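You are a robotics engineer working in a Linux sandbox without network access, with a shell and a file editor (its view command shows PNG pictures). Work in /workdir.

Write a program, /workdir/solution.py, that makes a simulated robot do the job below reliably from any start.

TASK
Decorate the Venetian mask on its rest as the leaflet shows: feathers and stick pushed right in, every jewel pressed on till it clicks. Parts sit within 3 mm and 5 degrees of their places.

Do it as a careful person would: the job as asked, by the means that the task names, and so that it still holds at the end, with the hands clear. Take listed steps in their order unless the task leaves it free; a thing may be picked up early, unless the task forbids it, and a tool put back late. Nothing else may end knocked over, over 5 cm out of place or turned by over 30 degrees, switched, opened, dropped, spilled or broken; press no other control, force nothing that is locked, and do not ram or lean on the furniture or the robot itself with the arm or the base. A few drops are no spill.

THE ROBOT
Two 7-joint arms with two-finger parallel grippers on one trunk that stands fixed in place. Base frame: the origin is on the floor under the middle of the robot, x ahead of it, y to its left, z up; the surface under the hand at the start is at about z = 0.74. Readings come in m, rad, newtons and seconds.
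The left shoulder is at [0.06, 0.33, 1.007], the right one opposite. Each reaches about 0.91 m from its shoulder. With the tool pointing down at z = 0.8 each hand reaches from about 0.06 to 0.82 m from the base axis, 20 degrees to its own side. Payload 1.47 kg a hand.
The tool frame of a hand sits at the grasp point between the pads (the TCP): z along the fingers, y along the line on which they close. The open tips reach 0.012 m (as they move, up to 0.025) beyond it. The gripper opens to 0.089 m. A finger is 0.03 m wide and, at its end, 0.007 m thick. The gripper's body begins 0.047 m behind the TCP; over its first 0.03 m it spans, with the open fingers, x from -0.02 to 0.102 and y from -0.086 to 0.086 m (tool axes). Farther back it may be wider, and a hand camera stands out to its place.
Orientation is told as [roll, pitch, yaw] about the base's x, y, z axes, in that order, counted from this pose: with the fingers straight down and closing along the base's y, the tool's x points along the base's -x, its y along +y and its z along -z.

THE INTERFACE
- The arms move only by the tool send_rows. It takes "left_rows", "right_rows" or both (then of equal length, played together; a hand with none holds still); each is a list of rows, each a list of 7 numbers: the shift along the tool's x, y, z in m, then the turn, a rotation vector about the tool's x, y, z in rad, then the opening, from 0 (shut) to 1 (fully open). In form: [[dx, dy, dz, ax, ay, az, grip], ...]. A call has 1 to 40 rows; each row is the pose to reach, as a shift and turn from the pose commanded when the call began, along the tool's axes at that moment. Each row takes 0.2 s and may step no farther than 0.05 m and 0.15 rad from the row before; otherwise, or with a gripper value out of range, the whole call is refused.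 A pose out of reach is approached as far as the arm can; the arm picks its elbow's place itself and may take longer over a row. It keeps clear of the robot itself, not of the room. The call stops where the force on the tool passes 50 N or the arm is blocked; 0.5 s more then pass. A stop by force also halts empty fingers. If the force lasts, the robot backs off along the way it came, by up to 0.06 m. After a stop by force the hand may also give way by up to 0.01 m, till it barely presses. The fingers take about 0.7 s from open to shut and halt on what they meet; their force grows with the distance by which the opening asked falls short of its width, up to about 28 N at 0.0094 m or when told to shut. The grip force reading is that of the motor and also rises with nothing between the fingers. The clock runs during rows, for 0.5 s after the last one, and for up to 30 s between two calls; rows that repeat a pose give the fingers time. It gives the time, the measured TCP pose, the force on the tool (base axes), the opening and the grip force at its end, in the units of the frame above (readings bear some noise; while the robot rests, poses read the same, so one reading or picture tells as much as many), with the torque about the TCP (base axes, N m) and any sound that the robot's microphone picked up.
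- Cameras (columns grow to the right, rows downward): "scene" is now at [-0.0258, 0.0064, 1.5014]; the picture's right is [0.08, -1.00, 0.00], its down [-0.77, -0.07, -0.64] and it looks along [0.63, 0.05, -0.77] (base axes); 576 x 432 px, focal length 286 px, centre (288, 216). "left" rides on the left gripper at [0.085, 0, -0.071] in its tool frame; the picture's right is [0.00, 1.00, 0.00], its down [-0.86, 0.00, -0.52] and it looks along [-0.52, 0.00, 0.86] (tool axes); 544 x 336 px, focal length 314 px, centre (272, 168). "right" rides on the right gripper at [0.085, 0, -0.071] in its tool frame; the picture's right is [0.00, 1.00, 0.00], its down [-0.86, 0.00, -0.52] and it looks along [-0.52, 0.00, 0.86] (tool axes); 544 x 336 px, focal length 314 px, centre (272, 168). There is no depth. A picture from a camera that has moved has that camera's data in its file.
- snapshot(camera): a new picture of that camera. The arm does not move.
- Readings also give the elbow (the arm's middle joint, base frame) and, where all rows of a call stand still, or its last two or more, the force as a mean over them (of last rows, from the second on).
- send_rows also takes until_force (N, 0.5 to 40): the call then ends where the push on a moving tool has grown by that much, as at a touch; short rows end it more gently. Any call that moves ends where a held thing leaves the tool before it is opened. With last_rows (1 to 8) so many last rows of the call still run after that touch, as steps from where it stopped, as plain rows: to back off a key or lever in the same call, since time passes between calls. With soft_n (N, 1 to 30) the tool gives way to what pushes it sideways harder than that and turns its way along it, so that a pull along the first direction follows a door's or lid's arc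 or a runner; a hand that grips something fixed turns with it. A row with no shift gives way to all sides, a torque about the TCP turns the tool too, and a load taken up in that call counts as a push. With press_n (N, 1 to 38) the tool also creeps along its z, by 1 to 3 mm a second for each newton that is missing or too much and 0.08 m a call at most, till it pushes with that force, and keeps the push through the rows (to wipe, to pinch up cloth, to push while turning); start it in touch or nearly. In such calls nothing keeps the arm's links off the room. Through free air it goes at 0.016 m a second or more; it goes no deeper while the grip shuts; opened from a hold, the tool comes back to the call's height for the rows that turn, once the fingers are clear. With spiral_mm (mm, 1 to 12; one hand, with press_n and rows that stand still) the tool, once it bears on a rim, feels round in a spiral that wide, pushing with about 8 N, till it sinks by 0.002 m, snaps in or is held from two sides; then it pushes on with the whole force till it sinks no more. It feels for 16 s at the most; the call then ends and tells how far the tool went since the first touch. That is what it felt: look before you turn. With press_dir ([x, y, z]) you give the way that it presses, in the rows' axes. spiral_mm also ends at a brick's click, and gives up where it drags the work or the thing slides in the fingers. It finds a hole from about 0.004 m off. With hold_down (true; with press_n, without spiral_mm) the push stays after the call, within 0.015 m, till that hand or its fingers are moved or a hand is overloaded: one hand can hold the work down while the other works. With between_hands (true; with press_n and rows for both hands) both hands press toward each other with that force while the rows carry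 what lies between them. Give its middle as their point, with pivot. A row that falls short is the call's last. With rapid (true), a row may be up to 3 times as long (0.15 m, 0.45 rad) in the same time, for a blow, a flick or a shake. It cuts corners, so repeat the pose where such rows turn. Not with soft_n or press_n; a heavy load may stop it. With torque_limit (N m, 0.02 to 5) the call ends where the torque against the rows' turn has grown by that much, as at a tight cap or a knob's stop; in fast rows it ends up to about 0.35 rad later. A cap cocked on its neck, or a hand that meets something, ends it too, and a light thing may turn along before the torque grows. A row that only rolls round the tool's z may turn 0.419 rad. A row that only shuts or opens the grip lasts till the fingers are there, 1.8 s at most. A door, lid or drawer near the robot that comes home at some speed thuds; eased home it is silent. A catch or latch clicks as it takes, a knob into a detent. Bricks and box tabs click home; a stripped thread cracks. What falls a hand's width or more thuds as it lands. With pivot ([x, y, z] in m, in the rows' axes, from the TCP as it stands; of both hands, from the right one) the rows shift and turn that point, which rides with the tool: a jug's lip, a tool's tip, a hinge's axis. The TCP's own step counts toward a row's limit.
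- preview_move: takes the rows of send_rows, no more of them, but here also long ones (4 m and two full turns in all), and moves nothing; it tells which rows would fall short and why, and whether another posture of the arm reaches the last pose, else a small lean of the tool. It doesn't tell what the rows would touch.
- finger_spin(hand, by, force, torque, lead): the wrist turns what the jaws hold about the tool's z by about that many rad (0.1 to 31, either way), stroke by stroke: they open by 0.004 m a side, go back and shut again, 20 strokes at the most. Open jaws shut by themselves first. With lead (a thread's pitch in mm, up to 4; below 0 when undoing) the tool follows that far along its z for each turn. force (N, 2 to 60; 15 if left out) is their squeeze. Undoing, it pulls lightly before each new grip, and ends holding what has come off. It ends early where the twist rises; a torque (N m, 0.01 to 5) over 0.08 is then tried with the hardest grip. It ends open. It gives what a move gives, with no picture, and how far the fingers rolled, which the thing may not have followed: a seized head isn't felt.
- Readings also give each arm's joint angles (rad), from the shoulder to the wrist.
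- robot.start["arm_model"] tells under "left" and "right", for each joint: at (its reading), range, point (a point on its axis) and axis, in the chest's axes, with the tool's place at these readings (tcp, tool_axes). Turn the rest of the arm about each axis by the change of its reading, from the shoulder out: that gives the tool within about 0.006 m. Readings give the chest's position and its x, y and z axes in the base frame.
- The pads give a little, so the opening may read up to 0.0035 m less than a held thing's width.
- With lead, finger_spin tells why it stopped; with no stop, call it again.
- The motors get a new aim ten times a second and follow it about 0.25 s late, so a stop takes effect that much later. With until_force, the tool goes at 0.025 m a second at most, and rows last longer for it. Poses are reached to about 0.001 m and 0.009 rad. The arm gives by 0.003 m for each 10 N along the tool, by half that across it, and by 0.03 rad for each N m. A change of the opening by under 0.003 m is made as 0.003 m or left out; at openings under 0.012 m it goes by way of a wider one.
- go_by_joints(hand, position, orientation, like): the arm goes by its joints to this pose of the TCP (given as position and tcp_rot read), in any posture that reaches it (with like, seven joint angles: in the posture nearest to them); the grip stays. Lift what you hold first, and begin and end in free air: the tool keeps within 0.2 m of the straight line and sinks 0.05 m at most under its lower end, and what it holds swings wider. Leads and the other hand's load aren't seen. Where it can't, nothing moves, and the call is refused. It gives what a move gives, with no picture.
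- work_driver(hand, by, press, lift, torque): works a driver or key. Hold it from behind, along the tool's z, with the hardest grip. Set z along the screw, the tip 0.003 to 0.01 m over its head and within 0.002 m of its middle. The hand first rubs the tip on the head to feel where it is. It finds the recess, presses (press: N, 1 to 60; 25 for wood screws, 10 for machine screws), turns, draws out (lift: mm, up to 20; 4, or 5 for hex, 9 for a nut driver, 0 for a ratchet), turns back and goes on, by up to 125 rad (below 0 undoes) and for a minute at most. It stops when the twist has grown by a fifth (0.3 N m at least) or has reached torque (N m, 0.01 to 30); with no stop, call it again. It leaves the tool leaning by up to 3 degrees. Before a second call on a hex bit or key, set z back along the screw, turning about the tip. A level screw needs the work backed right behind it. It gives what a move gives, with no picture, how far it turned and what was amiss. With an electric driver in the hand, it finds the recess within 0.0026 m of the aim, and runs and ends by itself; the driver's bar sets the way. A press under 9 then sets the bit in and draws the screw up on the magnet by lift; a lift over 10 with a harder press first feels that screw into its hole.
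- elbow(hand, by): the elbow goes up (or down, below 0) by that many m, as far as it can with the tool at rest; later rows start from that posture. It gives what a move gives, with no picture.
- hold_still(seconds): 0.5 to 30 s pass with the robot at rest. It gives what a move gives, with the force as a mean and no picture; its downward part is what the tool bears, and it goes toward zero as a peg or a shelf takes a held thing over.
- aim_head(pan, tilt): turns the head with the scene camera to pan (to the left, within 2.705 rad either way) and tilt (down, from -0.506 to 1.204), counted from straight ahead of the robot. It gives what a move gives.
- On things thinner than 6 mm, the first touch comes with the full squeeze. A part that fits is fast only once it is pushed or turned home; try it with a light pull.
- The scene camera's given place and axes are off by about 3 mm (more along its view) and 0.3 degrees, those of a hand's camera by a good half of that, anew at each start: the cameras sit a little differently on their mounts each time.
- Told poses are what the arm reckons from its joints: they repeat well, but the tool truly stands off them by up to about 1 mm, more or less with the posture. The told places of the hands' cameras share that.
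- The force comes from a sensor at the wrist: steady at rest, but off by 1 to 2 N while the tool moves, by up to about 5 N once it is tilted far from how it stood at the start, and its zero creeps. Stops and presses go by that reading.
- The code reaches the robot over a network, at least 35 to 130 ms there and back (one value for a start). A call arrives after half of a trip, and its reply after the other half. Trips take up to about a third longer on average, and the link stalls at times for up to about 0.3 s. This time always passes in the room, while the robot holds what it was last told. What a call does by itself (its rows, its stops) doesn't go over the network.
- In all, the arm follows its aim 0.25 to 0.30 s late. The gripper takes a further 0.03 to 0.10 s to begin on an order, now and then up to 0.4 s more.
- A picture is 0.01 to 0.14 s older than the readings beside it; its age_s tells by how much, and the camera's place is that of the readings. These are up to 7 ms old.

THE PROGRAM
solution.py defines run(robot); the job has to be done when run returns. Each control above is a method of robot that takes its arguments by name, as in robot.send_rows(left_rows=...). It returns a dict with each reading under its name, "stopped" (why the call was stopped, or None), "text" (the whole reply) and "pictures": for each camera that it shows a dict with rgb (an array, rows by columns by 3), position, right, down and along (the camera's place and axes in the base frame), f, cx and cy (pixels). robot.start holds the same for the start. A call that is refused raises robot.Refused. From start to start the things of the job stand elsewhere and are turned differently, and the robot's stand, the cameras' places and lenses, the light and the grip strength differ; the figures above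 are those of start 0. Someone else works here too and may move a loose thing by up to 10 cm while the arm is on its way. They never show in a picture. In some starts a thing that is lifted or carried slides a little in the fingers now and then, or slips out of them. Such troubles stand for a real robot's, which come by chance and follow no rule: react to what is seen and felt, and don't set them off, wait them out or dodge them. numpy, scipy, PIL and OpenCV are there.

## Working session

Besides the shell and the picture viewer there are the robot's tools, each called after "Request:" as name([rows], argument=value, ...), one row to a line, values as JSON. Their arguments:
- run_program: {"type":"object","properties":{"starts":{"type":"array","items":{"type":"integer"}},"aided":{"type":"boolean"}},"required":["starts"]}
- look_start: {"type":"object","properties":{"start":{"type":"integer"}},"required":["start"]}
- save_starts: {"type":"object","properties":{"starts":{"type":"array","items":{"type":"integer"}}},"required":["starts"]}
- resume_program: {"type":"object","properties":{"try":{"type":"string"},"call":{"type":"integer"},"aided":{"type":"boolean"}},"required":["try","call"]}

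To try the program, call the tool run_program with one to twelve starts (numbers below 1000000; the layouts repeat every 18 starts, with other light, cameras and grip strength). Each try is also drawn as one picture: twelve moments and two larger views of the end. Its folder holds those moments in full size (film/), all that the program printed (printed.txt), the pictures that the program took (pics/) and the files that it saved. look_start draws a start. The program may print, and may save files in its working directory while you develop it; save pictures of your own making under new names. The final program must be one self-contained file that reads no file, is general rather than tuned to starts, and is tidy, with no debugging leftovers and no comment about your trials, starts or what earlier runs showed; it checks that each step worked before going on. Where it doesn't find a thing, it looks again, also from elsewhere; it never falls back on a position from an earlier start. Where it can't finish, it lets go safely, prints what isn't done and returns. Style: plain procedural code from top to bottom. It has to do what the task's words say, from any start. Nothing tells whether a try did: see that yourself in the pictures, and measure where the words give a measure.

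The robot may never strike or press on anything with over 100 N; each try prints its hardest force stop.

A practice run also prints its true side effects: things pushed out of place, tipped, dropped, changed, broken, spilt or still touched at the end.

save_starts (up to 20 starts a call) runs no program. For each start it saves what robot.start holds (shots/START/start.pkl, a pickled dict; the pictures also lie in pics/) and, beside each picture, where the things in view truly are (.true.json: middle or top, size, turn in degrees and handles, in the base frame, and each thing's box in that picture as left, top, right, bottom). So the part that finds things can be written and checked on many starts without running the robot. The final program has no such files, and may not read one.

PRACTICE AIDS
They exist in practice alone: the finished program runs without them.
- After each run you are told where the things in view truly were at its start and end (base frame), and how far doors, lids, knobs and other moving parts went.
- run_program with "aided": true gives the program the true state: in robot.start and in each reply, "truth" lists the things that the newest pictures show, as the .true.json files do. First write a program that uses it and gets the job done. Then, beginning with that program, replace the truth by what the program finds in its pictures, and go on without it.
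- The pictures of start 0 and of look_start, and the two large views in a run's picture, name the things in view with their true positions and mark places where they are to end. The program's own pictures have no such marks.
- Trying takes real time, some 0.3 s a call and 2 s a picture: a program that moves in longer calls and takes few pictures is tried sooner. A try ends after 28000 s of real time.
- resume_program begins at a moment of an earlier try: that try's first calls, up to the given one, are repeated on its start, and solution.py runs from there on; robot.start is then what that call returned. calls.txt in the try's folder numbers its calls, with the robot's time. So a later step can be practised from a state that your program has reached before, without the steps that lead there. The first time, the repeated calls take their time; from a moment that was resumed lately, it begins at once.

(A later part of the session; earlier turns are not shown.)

```bash
cd /workdir/runs; for s in 318 335 337 340 343 346; do echo == $s; grep -E "JAM|jam tr" 047_start$s/log.txt | cut -c1-110; done
```

```text
== 318
[73] jam trouble the right arm fell short
[114] JAM orange feather 0 True 20.8 seen (-0.4 -0.1 -0.4 -0.0 -0.1 0.0)
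[119] JAM orange feather 0.7 True 21.2 seen (-0.4 -0.1 -0.3 -0.0 -0.1 0.0)
[124] JAM orange feather 1.4 True 21.7 seen (-0.3 -0.1 -0.4 -0.0 -0.2 0.0)
[129] JAM orange feather 2.1 True 1.0 seen (-0.3 -0.1 -0.4 -0.0 -0.3 0.0)
[134] JAM orange feather 0 True 22.1 seen (-0.3 -0.1 -0.4 -0.0 -0.3 0.0)
[139] JAM orange feather -0.7 True 21.1 seen (-0.3 -0.1 -0.4 -0.0 -0.3 0.0)
[144] JAM orange feather -1.4 True 17.6 seen (-0.2 -0.1 -0.2 -0.0 -0.1 0.0)
[146] jam trouble jam test ended outside
[186] JAM teal feather 0 True 21.7 seen (-0.2 -0.2 -0.4 -0.0 -0.3 0.1)
[191] JAM teal feather 0.7 True 21.9 seen (-0.3 -0.1 -0.3 -0.0 -0.2 0.0)
[196] JAM teal feather 1.4 True 0.4 seen (-0.2 -0.1 -0.4 -0.0 -0.3 0.0)
[201] JAM teal feather 2.1 True -0.5 seen (-0.1 -0.1 -0.2 -0.0 -0.2 0.1)
[206] JAM teal feather 0 True 21.4 seen (-0.1 -0.2 -0.2 -0.0 -0.2 0.1)
[211] JAM teal feather -0.7 True 23.0 seen (-0.1 -0.1 -0.3 -0.0 -0.2 0.1)
[216] JAM teal feather -1.4 True 1.2 seen (-0.1 -0.1 -0.2 -0.0 -0.2 0.0)
[218] jam trouble jam test ended outside
== 335
[78] JAM purple feather 0 True 21.6 seen (-0.0 0.1 -0.0 0.0 -0.1 -0.0)
[83] JAM purple feather 0.7 True 22.2 seen (-0.0 0.1 0.1 0.0 -0.0 -0.0)
[88] JAM purple feather 1.4 True 22.6 seen (-0.1 0.0 -0.2 -0.0 -0.2 0.0)
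[93] JAM purple feather 2.1 True 0.1 seen (-0.1 0.0 -0.2 -0.0 -0.2 0.0)
[98] JAM purple feather 0 True 20.6 seen (0.0 0.0 0.0 -0.0 -0.1 0.0)
[103] JAM purple feather -0.7 True 22.6 seen (0.0 0.0 0.0 -0.0 -0.1 0.0)
[108] JAM purple feather -1.4 True 12.5 seen (0.0 -0.0 0.1 -0.0 -0.1 0.0)
[110] jam trouble jam test ended outside
[149] JAM orange feather 0 True 20.9 seen (-0.1 0.0 0.0 0.0 0.0 0.0)
[154] JAM orange feather 0.7 True 21.7 seen (-0.0 0.0 -0.0 0.0 -0.0 0.0)
[159] JAM orange feather 1.4 True 22.9 seen (-0.0 0.0 -0.1 -0.0 -0.1 0.0)
[164] JAM orange feather 2.1 True 0.5 seen (-0.0 0.0 -0.1 -0.0 -0.1 0.0)
[169] JAM orange feather 0 True 20.9 seen (-0.0 0.0 -0.1 -0.0 -0.1 0.0)
[174] JAM orange feather -0.7 True 21.4 seen (-0.1 0.0 -0.1 -0.0 -0.1 0.0)
[179] JAM orange feather -1.4 True 18.5 seen (-0.0 0.0 -0.1 -0.0 -0.1 0.0)
[181] jam trouble jam test ended outside
[221] JAM teal feather 0 True 20.9 seen (-0.2 -0.0 -0.2 -0.0 -0.0 0.0)
[226] JAM teal feather 0.7 True 0.6 seen (-0.1 0.0 -0.2 0.0 -0.0 0.0)
[231] JAM teal feather 1.4 True 22.4 seen (-0.1 0.0 -0.1 0.0 -0.0 0.0)
[236] JAM teal feather 2.1 True 0.7 seen (-0.1 0.0 -0.2 -0.0 -0.1 0.0)
[241] JAM teal feather 0 True 20.7 seen (-0.1 0.0 -0.2 -0.0 -0.1 0.0)
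[246] JAM teal feather -0.7 True 22.1 seen (-0.1 0.0 -0.2 -0.0 -0.1 0.0)
[251] JAM teal feather -1.4 True 3.9 seen (-0.1 0.0 -0.2 0.0 -0.0 0.0)
[253] jam trouble jam test ended outside
== 337
[124] JAM purple feather 0 True 22.3 seen (0.0 -0.0 0.0 -0.0 -0.1 0.0)
[129] JAM purple feather 0.7 True 22.5 seen (0.1 -0.0 0.1 0.0 -0.1 -0.0)
[134] JAM purple feather 1.4 True 23.0 seen (0.2 -0.0 -0.0 -0.0 -0.1 0.0)
[139] JAM purple feather 2.1 True 1.3 seen (0.1 -0.1 -0.2 -0.0 -0.3 0.0)
[144] JAM purple feather 0 True 21.7 seen (0.2 -0.0 -0.1 -0.0 -0.3 0.0)
[149] JAM purple feather -0.7 True 23.3 seen (0.1 -0.1 -0.2 -0.0 -0.4 0.0)
[154] JAM purple feather -1.4 True 15.2 seen (0.0 -0.0 -0.1 -0.0 -0.3 0.0)
[156] jam trouble jam test ended outside
[195] JAM orange feather 0 True 20.8 seen (-0.0 -0.1 -0.2 -0.0 -0.1 0.0)
[200] JAM orange feather 0.7 True 21.5 seen (-0.0 -0.1 -0.3 -0.0 -0.1 0.0)
[205] JAM orange feather 1.4 True 21.8 seen (-0.1 -0.1 -0.3 -0.0 -0.2 0.0)
[210] JAM orange feather 2.1 True 22.1 seen (0.0 -0.0 -0.3 -0.0 -0.2 0.0)
[215] JAM orange feather 0 True 22.4 seen (0.1 -0.1 -0.4 -0.0 -0.3 0.0)
[220] JAM orange feather -0.7 True 20.8 seen (0.0 -0.1 -0.4 -0.0 -0.4 0.0)
[225] JAM orange feather -1.4 True 12.9 seen (0.0 -0.1 -0.3 -0.0 -0.2 0.0)
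[227] jam trouble jam test ended outside
[266] JAM teal feather 0 True 21.4 seen (-0.1 -0.1 -0.2 -0.0 -0.1 0.0)
[271] JAM teal feather 0.7 True 21.8 seen (-0.1 -0.1 -0.3 -0.0 -0.1 0.0)
[276] JAM teal feather 1.4 True 1.2 seen (-0.0 -0.1 -0.3 -0.0 -0.1 0.0)
[281] JAM teal feather 2.1 True -0.4 seen (0.0 -0.1 -0.1 -0.0 0.0 0.0)
[286] JAM teal feather 0 True 21.3 seen (-0.1 -0.1 -0.3 -0.0 -0.1 0.0)
[291] JAM teal feather -0.7 True 22.4 seen (-0.1 -0.1 -0.3 -0.0 -0.1 0.0)
[296] JAM teal feather -1.4 True 0.7 seen (0.0 -0.1 0.0 0.0 0.1 0.0)
[298] jam trouble jam test ended outside
== 340
[78] JAM purple feather 0 True 21.9 seen (-0.3 0.1 -0.3 0.0 -0.2 -0.0)
[83] JAM purple feather 0.7 True 22.5 seen (-0.3 0.1 -0.3 0.0 -0.2 -0.0)
[88] JAM purple feather 1.4 True 22.6 seen (-0.3 0.1 -0.3 0.0 -0.3 -0.0)
[93] JAM purple feather 2.1 True 22.3 seen (-0.3 0.1 -0.3 0.0 -0.3 -0.1)
[98] JAM purple feather 0 True 22.9 seen (-0.3 0.1 -0.3 0.0 -0.3 -0.0)
[103] JAM purple feather -0.7 True 22.2 seen (-0.3 0.0 -0.2 0.0 -0.1 -0.0)
[108] JAM purple feather -1.4 True 0.5 seen (-0.2 0.0 -0.1 -0.0 -0.0 -0.0)
[110] jam trouble jam test ended outside
[154] JAM orange feather 0 True 21.4 seen (-0.1 0.1 -0.1 0.0 -0.2 -0.0)
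[159] JAM orange feather 0.7 True 21.9 seen (-0.1 0.1 -0.1 0.0 -0.2 -0.0)
[164] JAM orange feather 1.4 True 21.6 seen (-0.1 0.1 -0.1 0.0 -0.2 -0.0)
[169] JAM orange feather 2.1 True 21.4 seen (-0.2 0.1 -0.3 0.0 -0.3 -0.0)
[174] JAM orange feather 0 True 21.8 seen (-0.2 0.1 -0.4 0.0 -0.4 -0.0)
[179] JAM orange feather -0.7 True 22.3 seen (-0.2 0.1 -0.3 0.0 -0.3 -0.0)
[184] JAM orange feather -1.4 True 11.4 seen (-0.2 0.1 -0.3 0.0 -0.3 -0.0)
[186] jam trouble jam test ended outside
[226] JAM teal feather 0 True 6.7 seen (-0.1 0.1 -0.2 0.0 -0.3 -0.1)
[231] JAM teal feather 0.7 True 2.5 seen (-0.1 0.1 -0.3 0.0 -0.3 -0.0)
[236] JAM teal feather 1.4 True 0.6 seen (-0.1 0.1 -0.2 0.0 -0.3 -0.1)
[241] JAM teal feather 2.1 True -0.9 seen (-0.1 0.1 -0.3 0.0 -0.3 -0.1)
[246] JAM teal feather 0 True 21.2 seen (-0.1 0.1 -0.2 0.0 -0.3 -0.1)
[251] JAM teal feather -0.7 True 5.0 seen (-0.1 0.1 -0.2 0.0 -0.3 -0.1)
[256] JAM teal feather -1.4 True 21.6 seen (-0.1 0.1 -0.2 0.0 -0.2 -0.0)
== 343
[77] JAM purple feather 0 True 21.3 seen (-0.3 -0.1 -0.3 -0.0 -0.2 0.0)
[82] JAM purple feather 0.7 True 21.7 seen (-0.3 -0.1 -0.1 -0.0 -0.1 0.0)
[87] JAM purple feather 1.4 True 22.1 seen (-0.3 -0.1 -0.2 -0.0 -0.2 0.0)
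[92] JAM purple feather 2.1 True 0.7 seen (-0.3 -0.1 -0.4 -0.0 -0.4 0.0)
[97] JAM purple feather 0 True 21.2 seen (-0.3 -0.1 -0.4 -0.0 -0.3 0.0)
[102] JAM purple feather -0.7 True 22.6 seen (-0.3 -0.1 -0.3 -0.0 -0.3 0.0)
[107] JAM purple feather -1.4 True 12.0 seen (-0.2 -0.1 -0.1 -0.0 -0.1 0.0)
[109] jam trouble jam test ended outside
[148] JAM orange feather 0 True 20.9 seen (-0.2 -0.0 -0.4 0.0 -0.3 -0.0)
[153] JAM orange feather 0.7 True 21.5 seen (-0.2 -0.1 -0.4 -0.0 -0.2 0.0)
[158] JAM orange feather 1.4 True 22.7 seen (-0.2 -0.1 -0.4 -0.0 -0.3 0.0)
[163] JAM orange feather 2.1 True 22.2 seen (-0.1 -0.1 -0.5 -0.0 -0.4 0.0)
[168] JAM orange feather 0 True 23.0 seen (-0.3 -0.1 -0.6 -0.0 -0.5 0.0)
[173] JAM orange feather -0.7 True 22.4 seen (-0.2 -0.1 -0.4 -0.0 -0.3 0.0)
[178] JAM orange feather -1.4 True 0.2 seen (-0.2 -0.1 -0.4 -0.0 -0.3 0.0)
[180] jam trouble jam test ended outside
[220] JAM teal feather 0 True 20.5 seen (-0.3 -0.1 -0.4 -0.0 -0.2 0.0)
[225] JAM teal feather 0.7 True 21.8 seen (-0.2 -0.1 -0.3 -0.0 -0.1 0.0)
[230] JAM teal feather 1.4 True 21.9 seen (-0.3 -0.1 -0.3 -0.0 -0.1 0.0)
[235] JAM teal feather 2.1 True 0.5 seen (-0.3 -0.0 -0.4 -0.0 -0.2 0.0)
[240] JAM teal feather 0 True 20.6 seen (-0.2 -0.0 -0.4 -0.0 -0.2 0.0)
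[245] JAM teal feather -0.7 True 21.1 seen (-0.4 -0.0 -0.3 -0.0 -0.0 0.0)
[250] JAM teal feather -1.4 True 0.7 seen (-0.4 -0.1 -0.2 0.0 0.1 0.0)
[252] jam trouble jam test ended outside
== 346
[86] JAM purple feather 0 True 22.1 seen (0.1 0.2 0.2 -0.0 0.0 -0.1)
[91] JAM purple feather 0.7 True 23.0 seen (0.1 0.2 0.1 0.0 -0.1 -0.0)
[96] JAM purple feather 1.4 True -0.5 seen (0.0 0.2 0.1 0.0 -0.1 -0.0)
[101] JAM purple feather 2.1 True -0.9 seen (0.1 0.2 0.1 0.0 -0.1 -0.0)
[106] JAM purple feather 0 True 21.1 seen (-0.1 0.2 -0.0 0.0 -0.2 -0.1)
[111] JAM purple feather -0.7 True 22.6 seen (-0.1 0.2 -0.0 0.0 -0.1 -0.1)
[116] JAM purple feather -1.4 True 7.7 seen (-0.0 0.2 -0.0 0.0 -0.2 -0.0)
[118] jam trouble jam test ended outside
[157] JAM orange feather 0 True 21.4 seen (-0.3 0.1 -0.2 0.0 -0.2 -0.0)
[162] JAM orange feather 0.7 True 22.6 seen (-0.2 0.1 -0.3 0.0 -0.3 -0.1)
[167] JAM orange feather 1.4 True 22.1 seen (-0.2 0.1 -0.3 0.0 -0.3 -0.1)
[172] JAM orange feather 2.1 True 22.2 seen (-0.2 0.1 -0.3 0.0 -0.3 -0.1)
[177] JAM orange feather 0 True 22.0 seen (-0.1 0.1 -0.3 0.0 -0.4 -0.1)
[182] JAM orange feather -0.7 True 21.5 seen (-0.1 0.1 -0.3 0.0 -0.4 -0.1)
[187] JAM orange feather -1.4 True 17.8 seen (-0.1 0.1 -0.1 0.0 -0.2 -0.0)
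[189] jam trouble jam test ended outside
[228] JAM teal feather 0 True 21.0 seen (-0.1 0.2 -0.2 0.0 -0.2 -0.1)
[233] JAM teal feather 0.7 True 22.7 seen (-0.2 0.2 -0.1 0.0 -0.1 -0.1)
[238] JAM teal feather 1.4 True 22.1 seen (-0.1 0.2 -0.2 0.0 -0.2 -0.0)
[243] JAM teal feather 2.1 True 0.9 seen (-0.1 0.2 -0.2 0.0 -0.2 -0.1)
[248] JAM teal feather 0 True 20.9 seen (-0.2 0.2 -0.1 0.0 -0.0 -0.1)
[253] JAM teal feather -0.7 True 22.2 seen (-0.1 0.2 -0.2 0.0 -0.2 -0.0)
[258] JAM teal feather -1.4 True 14.7 seen (-0.2 0.2 -0.1 0.0 -0.1 -0.0)
[260] jam trouble jam test ended outside
```

```bash
cd /workdir/runs; for s in 318 335 337 340 343 346; do echo == $s; grep -E -B1 -A1 "EYES" 047_start$s/log.txt | grep -v "^--" | awk '/fit work/{f=$0} /EYES/{e=$0} /truth/{print f, e, $0}' | sed 's/  */ /g; s/\[[0-9]*\] EYES/EYES/; s/\[[0-9]*\] truth card mask/T/' > /tmp/e.txt;  (cat /tmp/e.txt; grep -E "UNSEAT|SEATED|seat trouble" 047_start$s/log.txt) | sort -s -t'[' -k2,2n | sed 's/np.float64//g' | cut -c1-150; done
```

```text
== 318
[41] fit work 1 0.97 (-0.2 -0.0 -0.4 -0.1 0.3 -0.0) EYES (-0.3 -0.2) T (0.7 -1.1 -3.0) -90.0 0
[41] UNSEAT ((2.1), (-4.2), 2.3)
[54] fit work 1 0.97 (2.1 -3.1 2.0 0.2 2.6 -0.2) EYES (3.5 3.0) T (2.9 -4.1 -0.0) -90.0 2
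[61] SEATED
[261] UNSEAT ((6.0), (-4.8), 0.3)
[281] SEATED
[281] UNSEAT ((-3.2), (2.3), -0.2)
[294] fit work 1 0.97 (-2.9 2.4 2.6 -0.0 3.1 0.3) EYES (4.0 4.0) T (-1.8 1.3 1.0) -90.0 3
[301] SEATED
[301] UNSEAT ((-0.9), (7.9), 1.4)
[321] SEATED
== 335
[42] UNSEAT ((3.0), (-2.5), 0.7)
[62] fit work 1 0.97 (0.2 -0.5 0.0 -0.1 0.1 -0.3) EYES (-0.1 0.2) T (0.8 -0.3 -2.9) -90.0 0
[62] SEATED
[298] UNSEAT ((-4.7), (-0.7), -0.9)
[318] fit work 1 0.97 (0.0 1.0 0.2 -0.1 0.0 -0.1) EYES (0.1 0.3) T (0.6 1.2 -2.9) -90.0 0
[318] SEATED
[318] UNSEAT ((-5.4), (1.2), -1.2)
[338] fit work 1 0.96 (0.4 0.4 2.1 0.7 2.0 -0.6) EYES (3.7 2.3) T (0.6 0.1 0.1) -91.0 2
[345] SEATED
[345] UNSEAT ((-1.2), (-3.1), 1.2)
[358] fit work 1 0.97 (-0.9 -3.4 3.1 -0.0 2.8 1.1) EYES (4.4 4.5) T (-1.0 -3.5 0.1) -89.0 3
[365] fit work 1 0.97 (-0.1 -0.9 0.3 -0.0 0.1 0.6) EYES (0.3 0.3) T (-0.0 -1.5 -2.9) -90.0 0
[365] SEATED
== 337
[42] UNSEAT ((-7.5), (-1.9), -0.8)
[94] seat trouble the mask does not go back on its rest
[107] SEATED
[344] UNSEAT ((1.3), (-2.8), -1.3)
[397] seat trouble the mask does not go back on its rest
[442] seat trouble the mask does not go back on its rest
[442] UNSEAT ((5.0), (0.0), -0.5)
[463] SEATED
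[463] UNSEAT ((5.5), (-3.3), 0.4)
[483] SEATED
== 340
[42] UNSEAT ((-3.2), (-4.4), -0.5)
[62] SEATED
[279] UNSEAT ((2.9), (3.3), 0.2)
[299] SEATED
[299] UNSEAT ((2.7), (1.4), 2.2)
[319] SEATED
[319] UNSEAT ((3.0), (7.9), 2.2)
[339] SEATED
== 343
[41] UNSEAT ((-3.7), (4.7), -0.7)
[61] SEATED
[298] UNSEAT ((-6.1), (3.0), -1.8)
[318] SEATED
[318] UNSEAT ((-0.2), (8.3), -1.2)
[352] SEATED
[352] UNSEAT ((1.2), (-3.5), 1.4)
[372] SEATED
== 346
[42] UNSEAT ((5.1), (5.1), 2.3)
[69] SEATED
[341] UNSEAT ((4.3), (1.3), 0.9)
[362] SEATED
[362] UNSEAT ((3.1), (2.2), -2.2)
[382] SEATED
[382] UNSEAT ((-3.9), (0.6), 1.1)
[402] SEATED
```

```bash
cd /workdir/runs; for s in 318 335 337 340 343 346; do echo == $s; awk '/fit work/{f=$0} /EYES/{print f, $3, $4} /UNSEAT|SEATED|seat trouble|unseat tr/{print}' 047_start$s/log.txt | sed 's/  */ /g; s/np.float64//g; s/fit work 1//' | cut -c1-110; done
```

```text
== 318
[41]  0.97 (-0.2 -0.0 -0.4 -0.1 0.3 -0.0) (-0.3 -0.2)
[41] UNSEAT ((2.1), (-4.2), 2.3)
[54]  0.97 (2.1 -3.1 2.0 0.2 2.6 -0.2) (3.5 3.0)
[61]  0.97 (0.3 -0.5 -0.7 0.0 0.3 -0.1) (-0.6 -0.6)
[61] SEATED
[261] UNSEAT ((6.0), (-4.8), 0.3)
[274]  0.98 (3.4 -1.4 2.2 0.1 2.9 -0.0) (3.7 3.5)
[281]  0.98 (0.4 0.1 -0.2 -0.0 0.3 -0.1) (-0.1 -0.1)
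[281] SEATED
[281] UNSEAT ((-3.2), (2.3), -0.2)
[294]  0.97 (-2.9 2.4 2.6 -0.0 3.1 0.3) (4.0 4.0)
[301]  0.97 (-0.9 1.5 -0.3 -0.0 0.3 0.6) (-0.2 -0.2)
[301] SEATED
[301] UNSEAT ((-0.9), (7.9), 1.4)
[314]  0.97 (0.3 2.1 2.5 -0.1 3.0 -0.2) (3.8 4.1)
[321]  0.97 (-0.4 -0.4 -0.3 -0.1 0.2 -0.4) (-0.2 -0.1)
[321] SEATED
== 335
[42]  0.97 (-0.0 -0.1 0.1 0.0 0.0 0.1) (0.1 0.1)
[42] UNSEAT ((3.0), (-2.5), 0.7)
[55]  0.97 (2.4 -2.4 2.4 0.3 2.3 -0.3) (3.8 3.2)
[62]  0.97 (0.2 -0.5 0.0 -0.1 0.1 -0.3) (-0.1 0.2)
[62] SEATED
[298] UNSEAT ((-4.7), (-0.7), -0.9)
[311]  0.97 (-4.9 0.8 3.1 -0.1 3.0 0.3) (4.5 4.6)
[318]  0.97 (0.0 1.0 0.2 -0.1 0.0 -0.1) (0.1 0.3)
[318] SEATED
[318] UNSEAT ((-5.4), (1.2), -1.2)
[331]  0.97 (-4.7 -0.0 3.0 -0.1 2.9 0.4) (4.3 4.4)
[338]  0.96 (0.4 0.4 2.1 0.7 2.0 -0.6) (3.7 2.3)
[345]  0.97 (-0.4 -0.4 0.1 -0.1 0.1 -0.2) (0.1 0.2)
[345] SEATED
[345] UNSEAT ((-1.2), (-3.1), 1.2)
[358]  0.97 (-0.9 -3.4 3.1 -0.0 2.8 1.1) (4.4 4.5)
[365]  0.97 (-0.1 -0.9 0.3 -0.0 0.1 0.6) (0.3 0.3)
[365] SEATED
== 337
[42]  0.96 (-0.1 0.0 -0.2 0.0 0.2 0.1) (-0.1 -0.1)
[42] UNSEAT ((-7.5), (-1.9), -0.8)
[55]  0.97 (-4.8 -1.9 3.2 0.1 3.2 1.4) (4.8 4.6)
[62]  0.96 (0.4 -0.5 2.3 0.9 2.1 0.7) (4.1 2.5)
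[69]  0.97 (0.3 -0.2 2.2 0.8 2.0 0.7) (3.9 2.4)
[76]  0.97 (0.2 -0.3 2.1 0.9 2.0 0.5) (3.9 2.1)
[83]  0.97 (0.2 0.2 2.2 0.9 2.0 0.5) (4.0 2.4)
[90]  0.97 (0.3 -0.1 2.3 0.8 2.0 0.4) (4.0 2.5)
[94] seat trouble the mask does not go back on its rest
[100]  0.96 (-0.1 0.2 2.3 0.8 2.0 0.3) (4.0 2.4)
[107]  0.97 (1.5 -0.6 0.9 -0.0 0.2 0.1) (1.0 1.1)
[107] SEATED
[344] UNSEAT ((1.3), (-2.8), -1.3)
[358]  0.96 (-0.7 -0.8 2.2 0.6 2.5 -0.4) (3.9 2.8)
[365]  0.97 (-0.4 -1.0 2.3 0.5 2.4 -0.8) (3.9 3.0)
[372]  0.97 (-0.4 -0.7 2.1 0.5 2.4 -0.9) (3.7 2.8)
[379]  0.97 (0.1 -0.6 2.0 0.5 2.3 -1.0) (3.5 2.6)
[386]  0.96 (-0.6 0.2 1.8 0.8 2.1 -1.0) (3.5 2.0)
[393]  0.96 (-0.2 -0.9 2.0 0.7 2.1 -1.7) (3.7 2.3)
[397] seat trouble the mask does not go back on its rest
[403]  0.96 (-0.1 -0.4 1.9 0.8 2.1 -1.8) (3.7 2.1)
[410]  0.97 (-0.3 -0.7 2.1 0.8 2.1 -1.9) (3.8 2.3)
[417]  0.96 (0.1 -0.5 2.0 0.7 2.1 -1.9) (3.6 2.3)
[424]  0.97 (-0.8 0.6 1.9 0.8 2.0 -1.0) (3.5 2.1)
[431]  0.96 (-0.8 0.6 2.0 0.8 2.1 -0.7) (3.8 2.2)
[438]  0.96 (-0.7 0.7 2.0 0.8 2.1 -0.6) (3.8 2.2)
[442] seat trouble the mask does not go back on its rest
[442] UNSEAT ((5.0), (0.0), -0.5)
[456]  0.96 (4.5 1.4 2.4 -0.0 2.9 -1.2) (3.8 3.8)
[463]  0.96 (-1.2 0.1 0.0 0.1 0.3 -0.3) (0.2 0.1)
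[463] SEATED
[463] UNSEAT ((5.5), (-3.3), 0.4)
[476]  0.97 (4.7 -0.7 2.4 0.0 2.9 0.0) (3.8 3.7)
[483]  0.96 (-0.1 0.2 -0.1 0.0 0.3 -0.2) (0.1 0.0)
[483] SEATED
== 340
[42]  0.97 (0.0 -0.0 -0.1 0.0 0.1 0.0) (-0.0 -0.1)
[42] UNSEAT ((-3.2), (-4.4), -0.5)
[55]  0.97 (-3.0 -3.2 3.2 0.1 3.0 1.4) (4.6 4.5)
[62]  0.98 (0.2 -0.5 0.3 -0.0 0.0 0.5) (0.2 0.3)
[62] SEATED
[279] UNSEAT ((2.9), (3.3), 0.2)
[292]  0.97 (2.2 4.1 2.5 -0.3 2.5 -1.2) (3.5 4.0)
[299]  0.97 (0.1 1.0 0.2 -0.0 0.1 -0.9) (0.2 0.3)
[299] SEATED
[299] UNSEAT ((2.7), (1.4), 2.2)
[312]  0.97 (2.1 1.3 2.3 -0.3 2.4 0.9) (3.2 3.7)
[319]  0.97 (-0.3 0.2 0.2 -0.0 0.1 0.5) (0.3 0.3)
[319] SEATED
[319] UNSEAT ((3.0), (7.9), 2.2)
[332]  0.97 (1.1 2.7 2.6 -0.2 2.6 -0.3) (3.6 4.0)
[339]  0.97 (-0.6 -0.3 0.2 0.0 0.1 -0.2) (0.3 0.3)
[339] SEATED
== 343
[41]  0.98 (-0.1 -0.1 -0.1 -0.1 0.0 -0.0) (-0.2 -0.0)
[41] UNSEAT ((-3.7), (4.7), -0.7)
[54]  0.96 (-1.3 2.5 2.9 0.0 2.9 0.2) (4.3 4.3)
[61]  0.97 (0.2 0.7 -0.1 -0.0 0.1 0.3) (-0.1 -0.1)
[61] SEATED
[298] UNSEAT ((-6.1), (3.0), -1.8)
[311]  0.96 (-3.1 0.9 3.0 -0.0 3.0 -0.2) (4.4 4.5)
[318]  0.97 (-0.2 0.6 0.1 -0.0 0.1 -0.2) (0.1 0.2)
[318] SEATED
[318] UNSEAT ((-0.2), (8.3), -1.2)
[331]  0.97 (1.0 2.3 2.6 -0.3 2.7 -0.2) (3.6 4.1)
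[338]  0.97 (-0.4 -0.5 2.2 0.8 2.1 0.0) (4.0 2.5)
[345]  0.97 (0.3 0.4 2.0 0.8 2.1 -0.5) (3.8 2.2)
[352]  0.97 (-0.3 -0.2 -0.3 0.0 0.1 -0.1) (-0.3 -0.3)
[352] SEATED
[352] UNSEAT ((1.2), (-3.5), 1.4)
[365]  0.97 (1.1 -3.2 2.3 0.3 2.5 0.3) (3.8 3.2)
[372]  0.98 (0.5 -1.9 -0.2 -0.0 0.3 0.2) (-0.1 0.0)
[372] SEATED
== 346
[42]  0.97 (0.2 0.4 0.2 -0.0 0.0 0.1) (0.2 0.3)
[42] UNSEAT ((5.1), (5.1), 2.3)
[55]  0.96 (3.8 2.8 2.7 -0.1 2.7 -1.1) (3.8 4.0)
[62]  0.97 (-0.7 0.3 2.4 0.8 1.9 0.1) (4.1 2.5)
[69]  0.97 (0.6 -0.4 0.1 -0.1 0.0 0.2) (0.0 0.2)
[69] SEATED
[341] UNSEAT ((4.3), (1.3), 0.9)
[355]  0.96 (3.2 3.1 2.5 -0.2 2.6 -1.4) (3.5 3.9)
[362]  0.96 (-0.4 0.5 -0.2 -0.1 -0.0 -0.4) (-0.2 -0.1)
[362] SEATED
[362] UNSEAT ((3.1), (2.2), -2.2)
[375]  0.96 (3.2 2.6 2.2 -0.2 2.6 -0.8) (3.2 3.6)
[382]  0.97 (-0.4 0.1 0.0 -0.0 0.0 -0.4) (0.0 0.1)
[382] SEATED
[382] UNSEAT ((-3.9), (0.6), 1.1)
[395]  0.97 (-3.1 1.0 2.9 -0.0 2.9 0.7) (4.3 4.4)
[402]  0.97 (0.0 -0.9 0.1 -0.1 0.1 0.7) (0.0 0.2)
[402] SEATED
```

```bash
cd /workdir/runs; sed -n '/^\[6[0-9]\]/,/^\[8[0-2]\]/p' 047_start318/log.txt | cut -c1-170 | head -40; for s in 335 318 346; do echo; awk '/UNSEAT/{n++} n>=2' 047_start$s/log.txt | grep -E "UNSEAT|truth purple|SEATED|mv " | cut -c1-150 | sed 's/np.float64//g'| head -32; done
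```

```text
[61]   fit work 1 0.97 (0.3 -0.5 -0.7 0.0 0.3 -0.1)
[61]    EYES (-0.6 -0.6)
[61] SEATED
[61]       truth purple feather (129.7 -278.6 -12.0) 180.0 0
[61]       truth orange feather (75.7 -335.6 -12.0) 180.0 0
[61]       truth teal feather (21.7 -278.6 -12.0) 180.0 0
[61]       truth gold stick (-143.3 -311.6 -12.0) 180.0 0
[63]   search purple feather 0.80 (129.3 -207.4 -13.0 0.0 0.0 -90.1)
[63]   fit purple feather 1 0.96 (128.5 -205.8 -13.1 -0.0 -0.1 -90.0)
[65]   search purple feather 0.87 (128.4 -205.9 -13.1 0.0 0.0 -90.0)
[65]   fit purple feather 1 0.96 (128.4 -205.8 -12.7 -0.0 -0.4 -89.8)
[65]   search purple feather 0.87 (128.4 -205.9 -13.1 0.0 0.0 -90.0)
[65]   fit purple feather 1 0.96 (128.6 -205.4 -12.1 -0.0 -0.3 -89.8)
[65]   search purple feather 0.67 (132.8 -189.3 6.9 0.0 0.0 -87.0)
[65]   fit purple feather 1 0.95 (132.3 -198.0 -1.5 -0.1 2.0 -90.7)
[67]   fit purple feather 2 0.97 (128.3 -206.1 -13.1 -0.0 -0.5 -89.9)
[67]   fit purple feather 1 0.96 (128.3 -205.9 -12.0 0.0 -0.0 -89.9)
[69]     mv r 2.5 (129.1 -241.0 12.6) F (-0.4 -0.1 0.7) w 18.4 
[70]   take right (128.5 -241.3 12.5 -0.1 -15.0 -89.9) off (0.1 0.1 -0.2) w 8.0 8.0 28.3
[73] jam trouble the right arm fell short
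[73] STEP purple feather t 156.2 cpu 2
[75]     mv r 2.5 (128.4 -241.5 13.0) F (0.1 -0.4 0.6) w 8.0 
[79]     JOINTS right (-2.7 0.8 2.2 2.3 -0.6 1.5 -1.5) (0.5 -0.9 -1.0 2.3 -0.7 1.5 -1.4) None dt 4.8
[81]   search purple feather 0.81 (128.9 -208.0 -13.0 0.0 0.0 -90.1)

[298] UNSEAT ((-4.7), (-0.7), -0.9)
[301]     mv r 2.5 (17.6 1.6 32.9) F (-0.5 0.3 0.2) w 13.5 
[303]     mv r 6 (13.2 0.9 40.3) F (-0.1 0.2 -0.3) w 4.0 
[304]     mv r 2 (13.1 1.4 35.6) F (-0.1 0.0 -0.6) w 4.0 T
[313]     mv r 2.5 (-16.9 0.7 27.6) F (-0.4 0.3 0.6) w 39.9 T
[318] SEATED
[318]       truth purple feather (113.6 81.1 -18.9) -59.0 7
[318] UNSEAT ((-5.4), (1.2), -1.2)
[321]     mv r 2.5 (19.0 -0.1 32.6) F (-0.1 0.3 0.3) w 14.5 
[323]     mv r 6 (14.2 1.0 39.6) F (0.8 -0.4 -0.5) w 4.0 
[324]     mv r 2 (13.2 0.5 36.8) F (0.1 -0.7 -0.9) w 4.0 T
[333]     mv r 2.5 (-16.4 0.3 27.8) F (-0.2 0.3 0.5) w 40.3 T
[340]     mv r 2.5 (-11.2 0.8 27.3) F (0.2 0.2 1.1) w 39.9 T
[345] SEATED
[345]       truth purple feather (115.0 83.5 -18.9) -58.0 7
[345] UNSEAT ((-1.2), (-3.1), 1.2)
[348]     mv r 2.5 (19.0 -0.5 32.4) F (0.0 0.2 0.3) w 13.5 
[350]     mv r 6 (17.6 -3.1 39.9) F (-0.1 0.3 -0.4) w 4.0 
[351]     mv r 2 (17.8 -3.1 36.0) F (0.1 0.3 -0.3) w 4.0 T
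[360]     mv r 2.5 (-12.7 -3.8 28.0) F (-0.1 0.4 0.7) w 40.3 T
[365] SEATED
[365]       truth purple feather (116.1 84.4 -19.9) -58.0 8

[261] UNSEAT ((6.0), (-4.8), 0.3)
[264]     mv r 2.5 (18.1 1.9 32.9) F (-0.2 0.3 0.1) w 13.6 
[266]     mv r 6 (23.7 -1.8 40.0) F (-2.1 2.7 0.3) w 4.0 
[267]     mv r 2 (23.6 -2.2 37.6) F (-0.5 1.7 -0.7) w 4.0 T
[276]     mv r 2.5 (-8.0 -1.3 27.7) F (0.3 0.2 0.7) w 40.0 T
[281] SEATED
[281]       truth purple feather (109.2 80.3 -15.0) -57.0 4
[281] UNSEAT ((-3.2), (2.3), -0.2)
[284]     mv r 2.5 (19.4 0.2 31.9) F (-0.4 0.5 0.0) w 14.4 
[286]     mv r 6 (16.1 2.4 38.7) F (-0.2 0.2 -0.6) w 4.0 
[287]     mv r 2 (16.2 2.4 35.1) F (-0.5 0.2 1.2) w 4.0 
[296]     mv r 2.5 (-15.1 3.0 28.1) F (-0.1 0.5 0.7) w 39.6 T
[301] SEATED
[301]       truth purple feather (109.2 80.8 -16.0) -57.0 4
[301] UNSEAT ((-0.9), (7.9), 1.4)
[304]     mv r 2.5 (19.2 -0.1 32.0) F (-0.8 0.7 0.0) w 13.6 
[306]     mv r 6 (18.7 3.3 39.1) F (0.1 -0.3 -0.8) w 4.0 T
[307]     mv r 2 (18.8 2.9 40.2) F (-0.3 -0.2 -0.8) w 4.0 T
[316]     mv r 2.5 (-11.4 2.1 28.0) F (-0.7 0.5 1.2) w 40.4 T
[321] SEATED
[321]       truth purple feather (110.5 80.2 -16.0) -57.0 5

[341] UNSEAT ((4.3), (1.3), 0.9)
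[345]     mv l 2.5 (17.6 1.2 32.3) F (-0.3 -0.4 0.8) w 14.0 
[347]     mv l 6 (21.4 2.4 39.4) F (-0.7 -0.8 -0.2) w 4.0 
[348]     mv l 2 (21.8 2.8 35.2) F (-0.2 -0.6 1.1) w 4.0 
[357]     mv l 2.5 (-9.4 3.9 28.4) F (-0.5 -0.5 0.8) w 40.3 T
[362] SEATED
[362]       truth purple feather (119.5 79.6 -19.6) -63.0 8
[362] UNSEAT ((3.1), (2.2), -2.2)
[365]     mv l 2.5 (19.1 -0.2 32.7) F (-0.5 -0.3 0.5) w 14.4 
[367]     mv l 6 (21.8 2.0 40.0) F (-0.9 -1.2 0.0) w 4.0 
[368]     mv l 2 (22.2 2.2 35.3) F (-0.3 -0.6 1.4) w 4.0 
[377]     mv l 2.5 (-8.2 2.3 27.6) F (-0.3 -0.2 0.7) w 39.6 T
[382] SEATED
[382]       truth purple feather (129.9 81.5 -23.6) -65.0 4
[382] UNSEAT ((-3.9), (0.6), 1.1)
[385]     mv l 2.5 (19.1 0.5 32.1) F (-0.5 -0.5 0.5) w 14.0 
[387]     mv l 6 (14.8 0.9 38.8) F (-0.2 -0.8 -0.1) w 4.0 
[388]     mv l 2 (15.3 0.8 35.2) F (0.0 -0.6 0.7) w 4.0 T
[397]     mv l 2.5 (-15.2 0.6 27.4) F (-0.5 -0.5 0.8) w 40.3 T
[402] SEATED
[402]       truth purple feather (129.9 82.4 -23.6) -65.0 4
```

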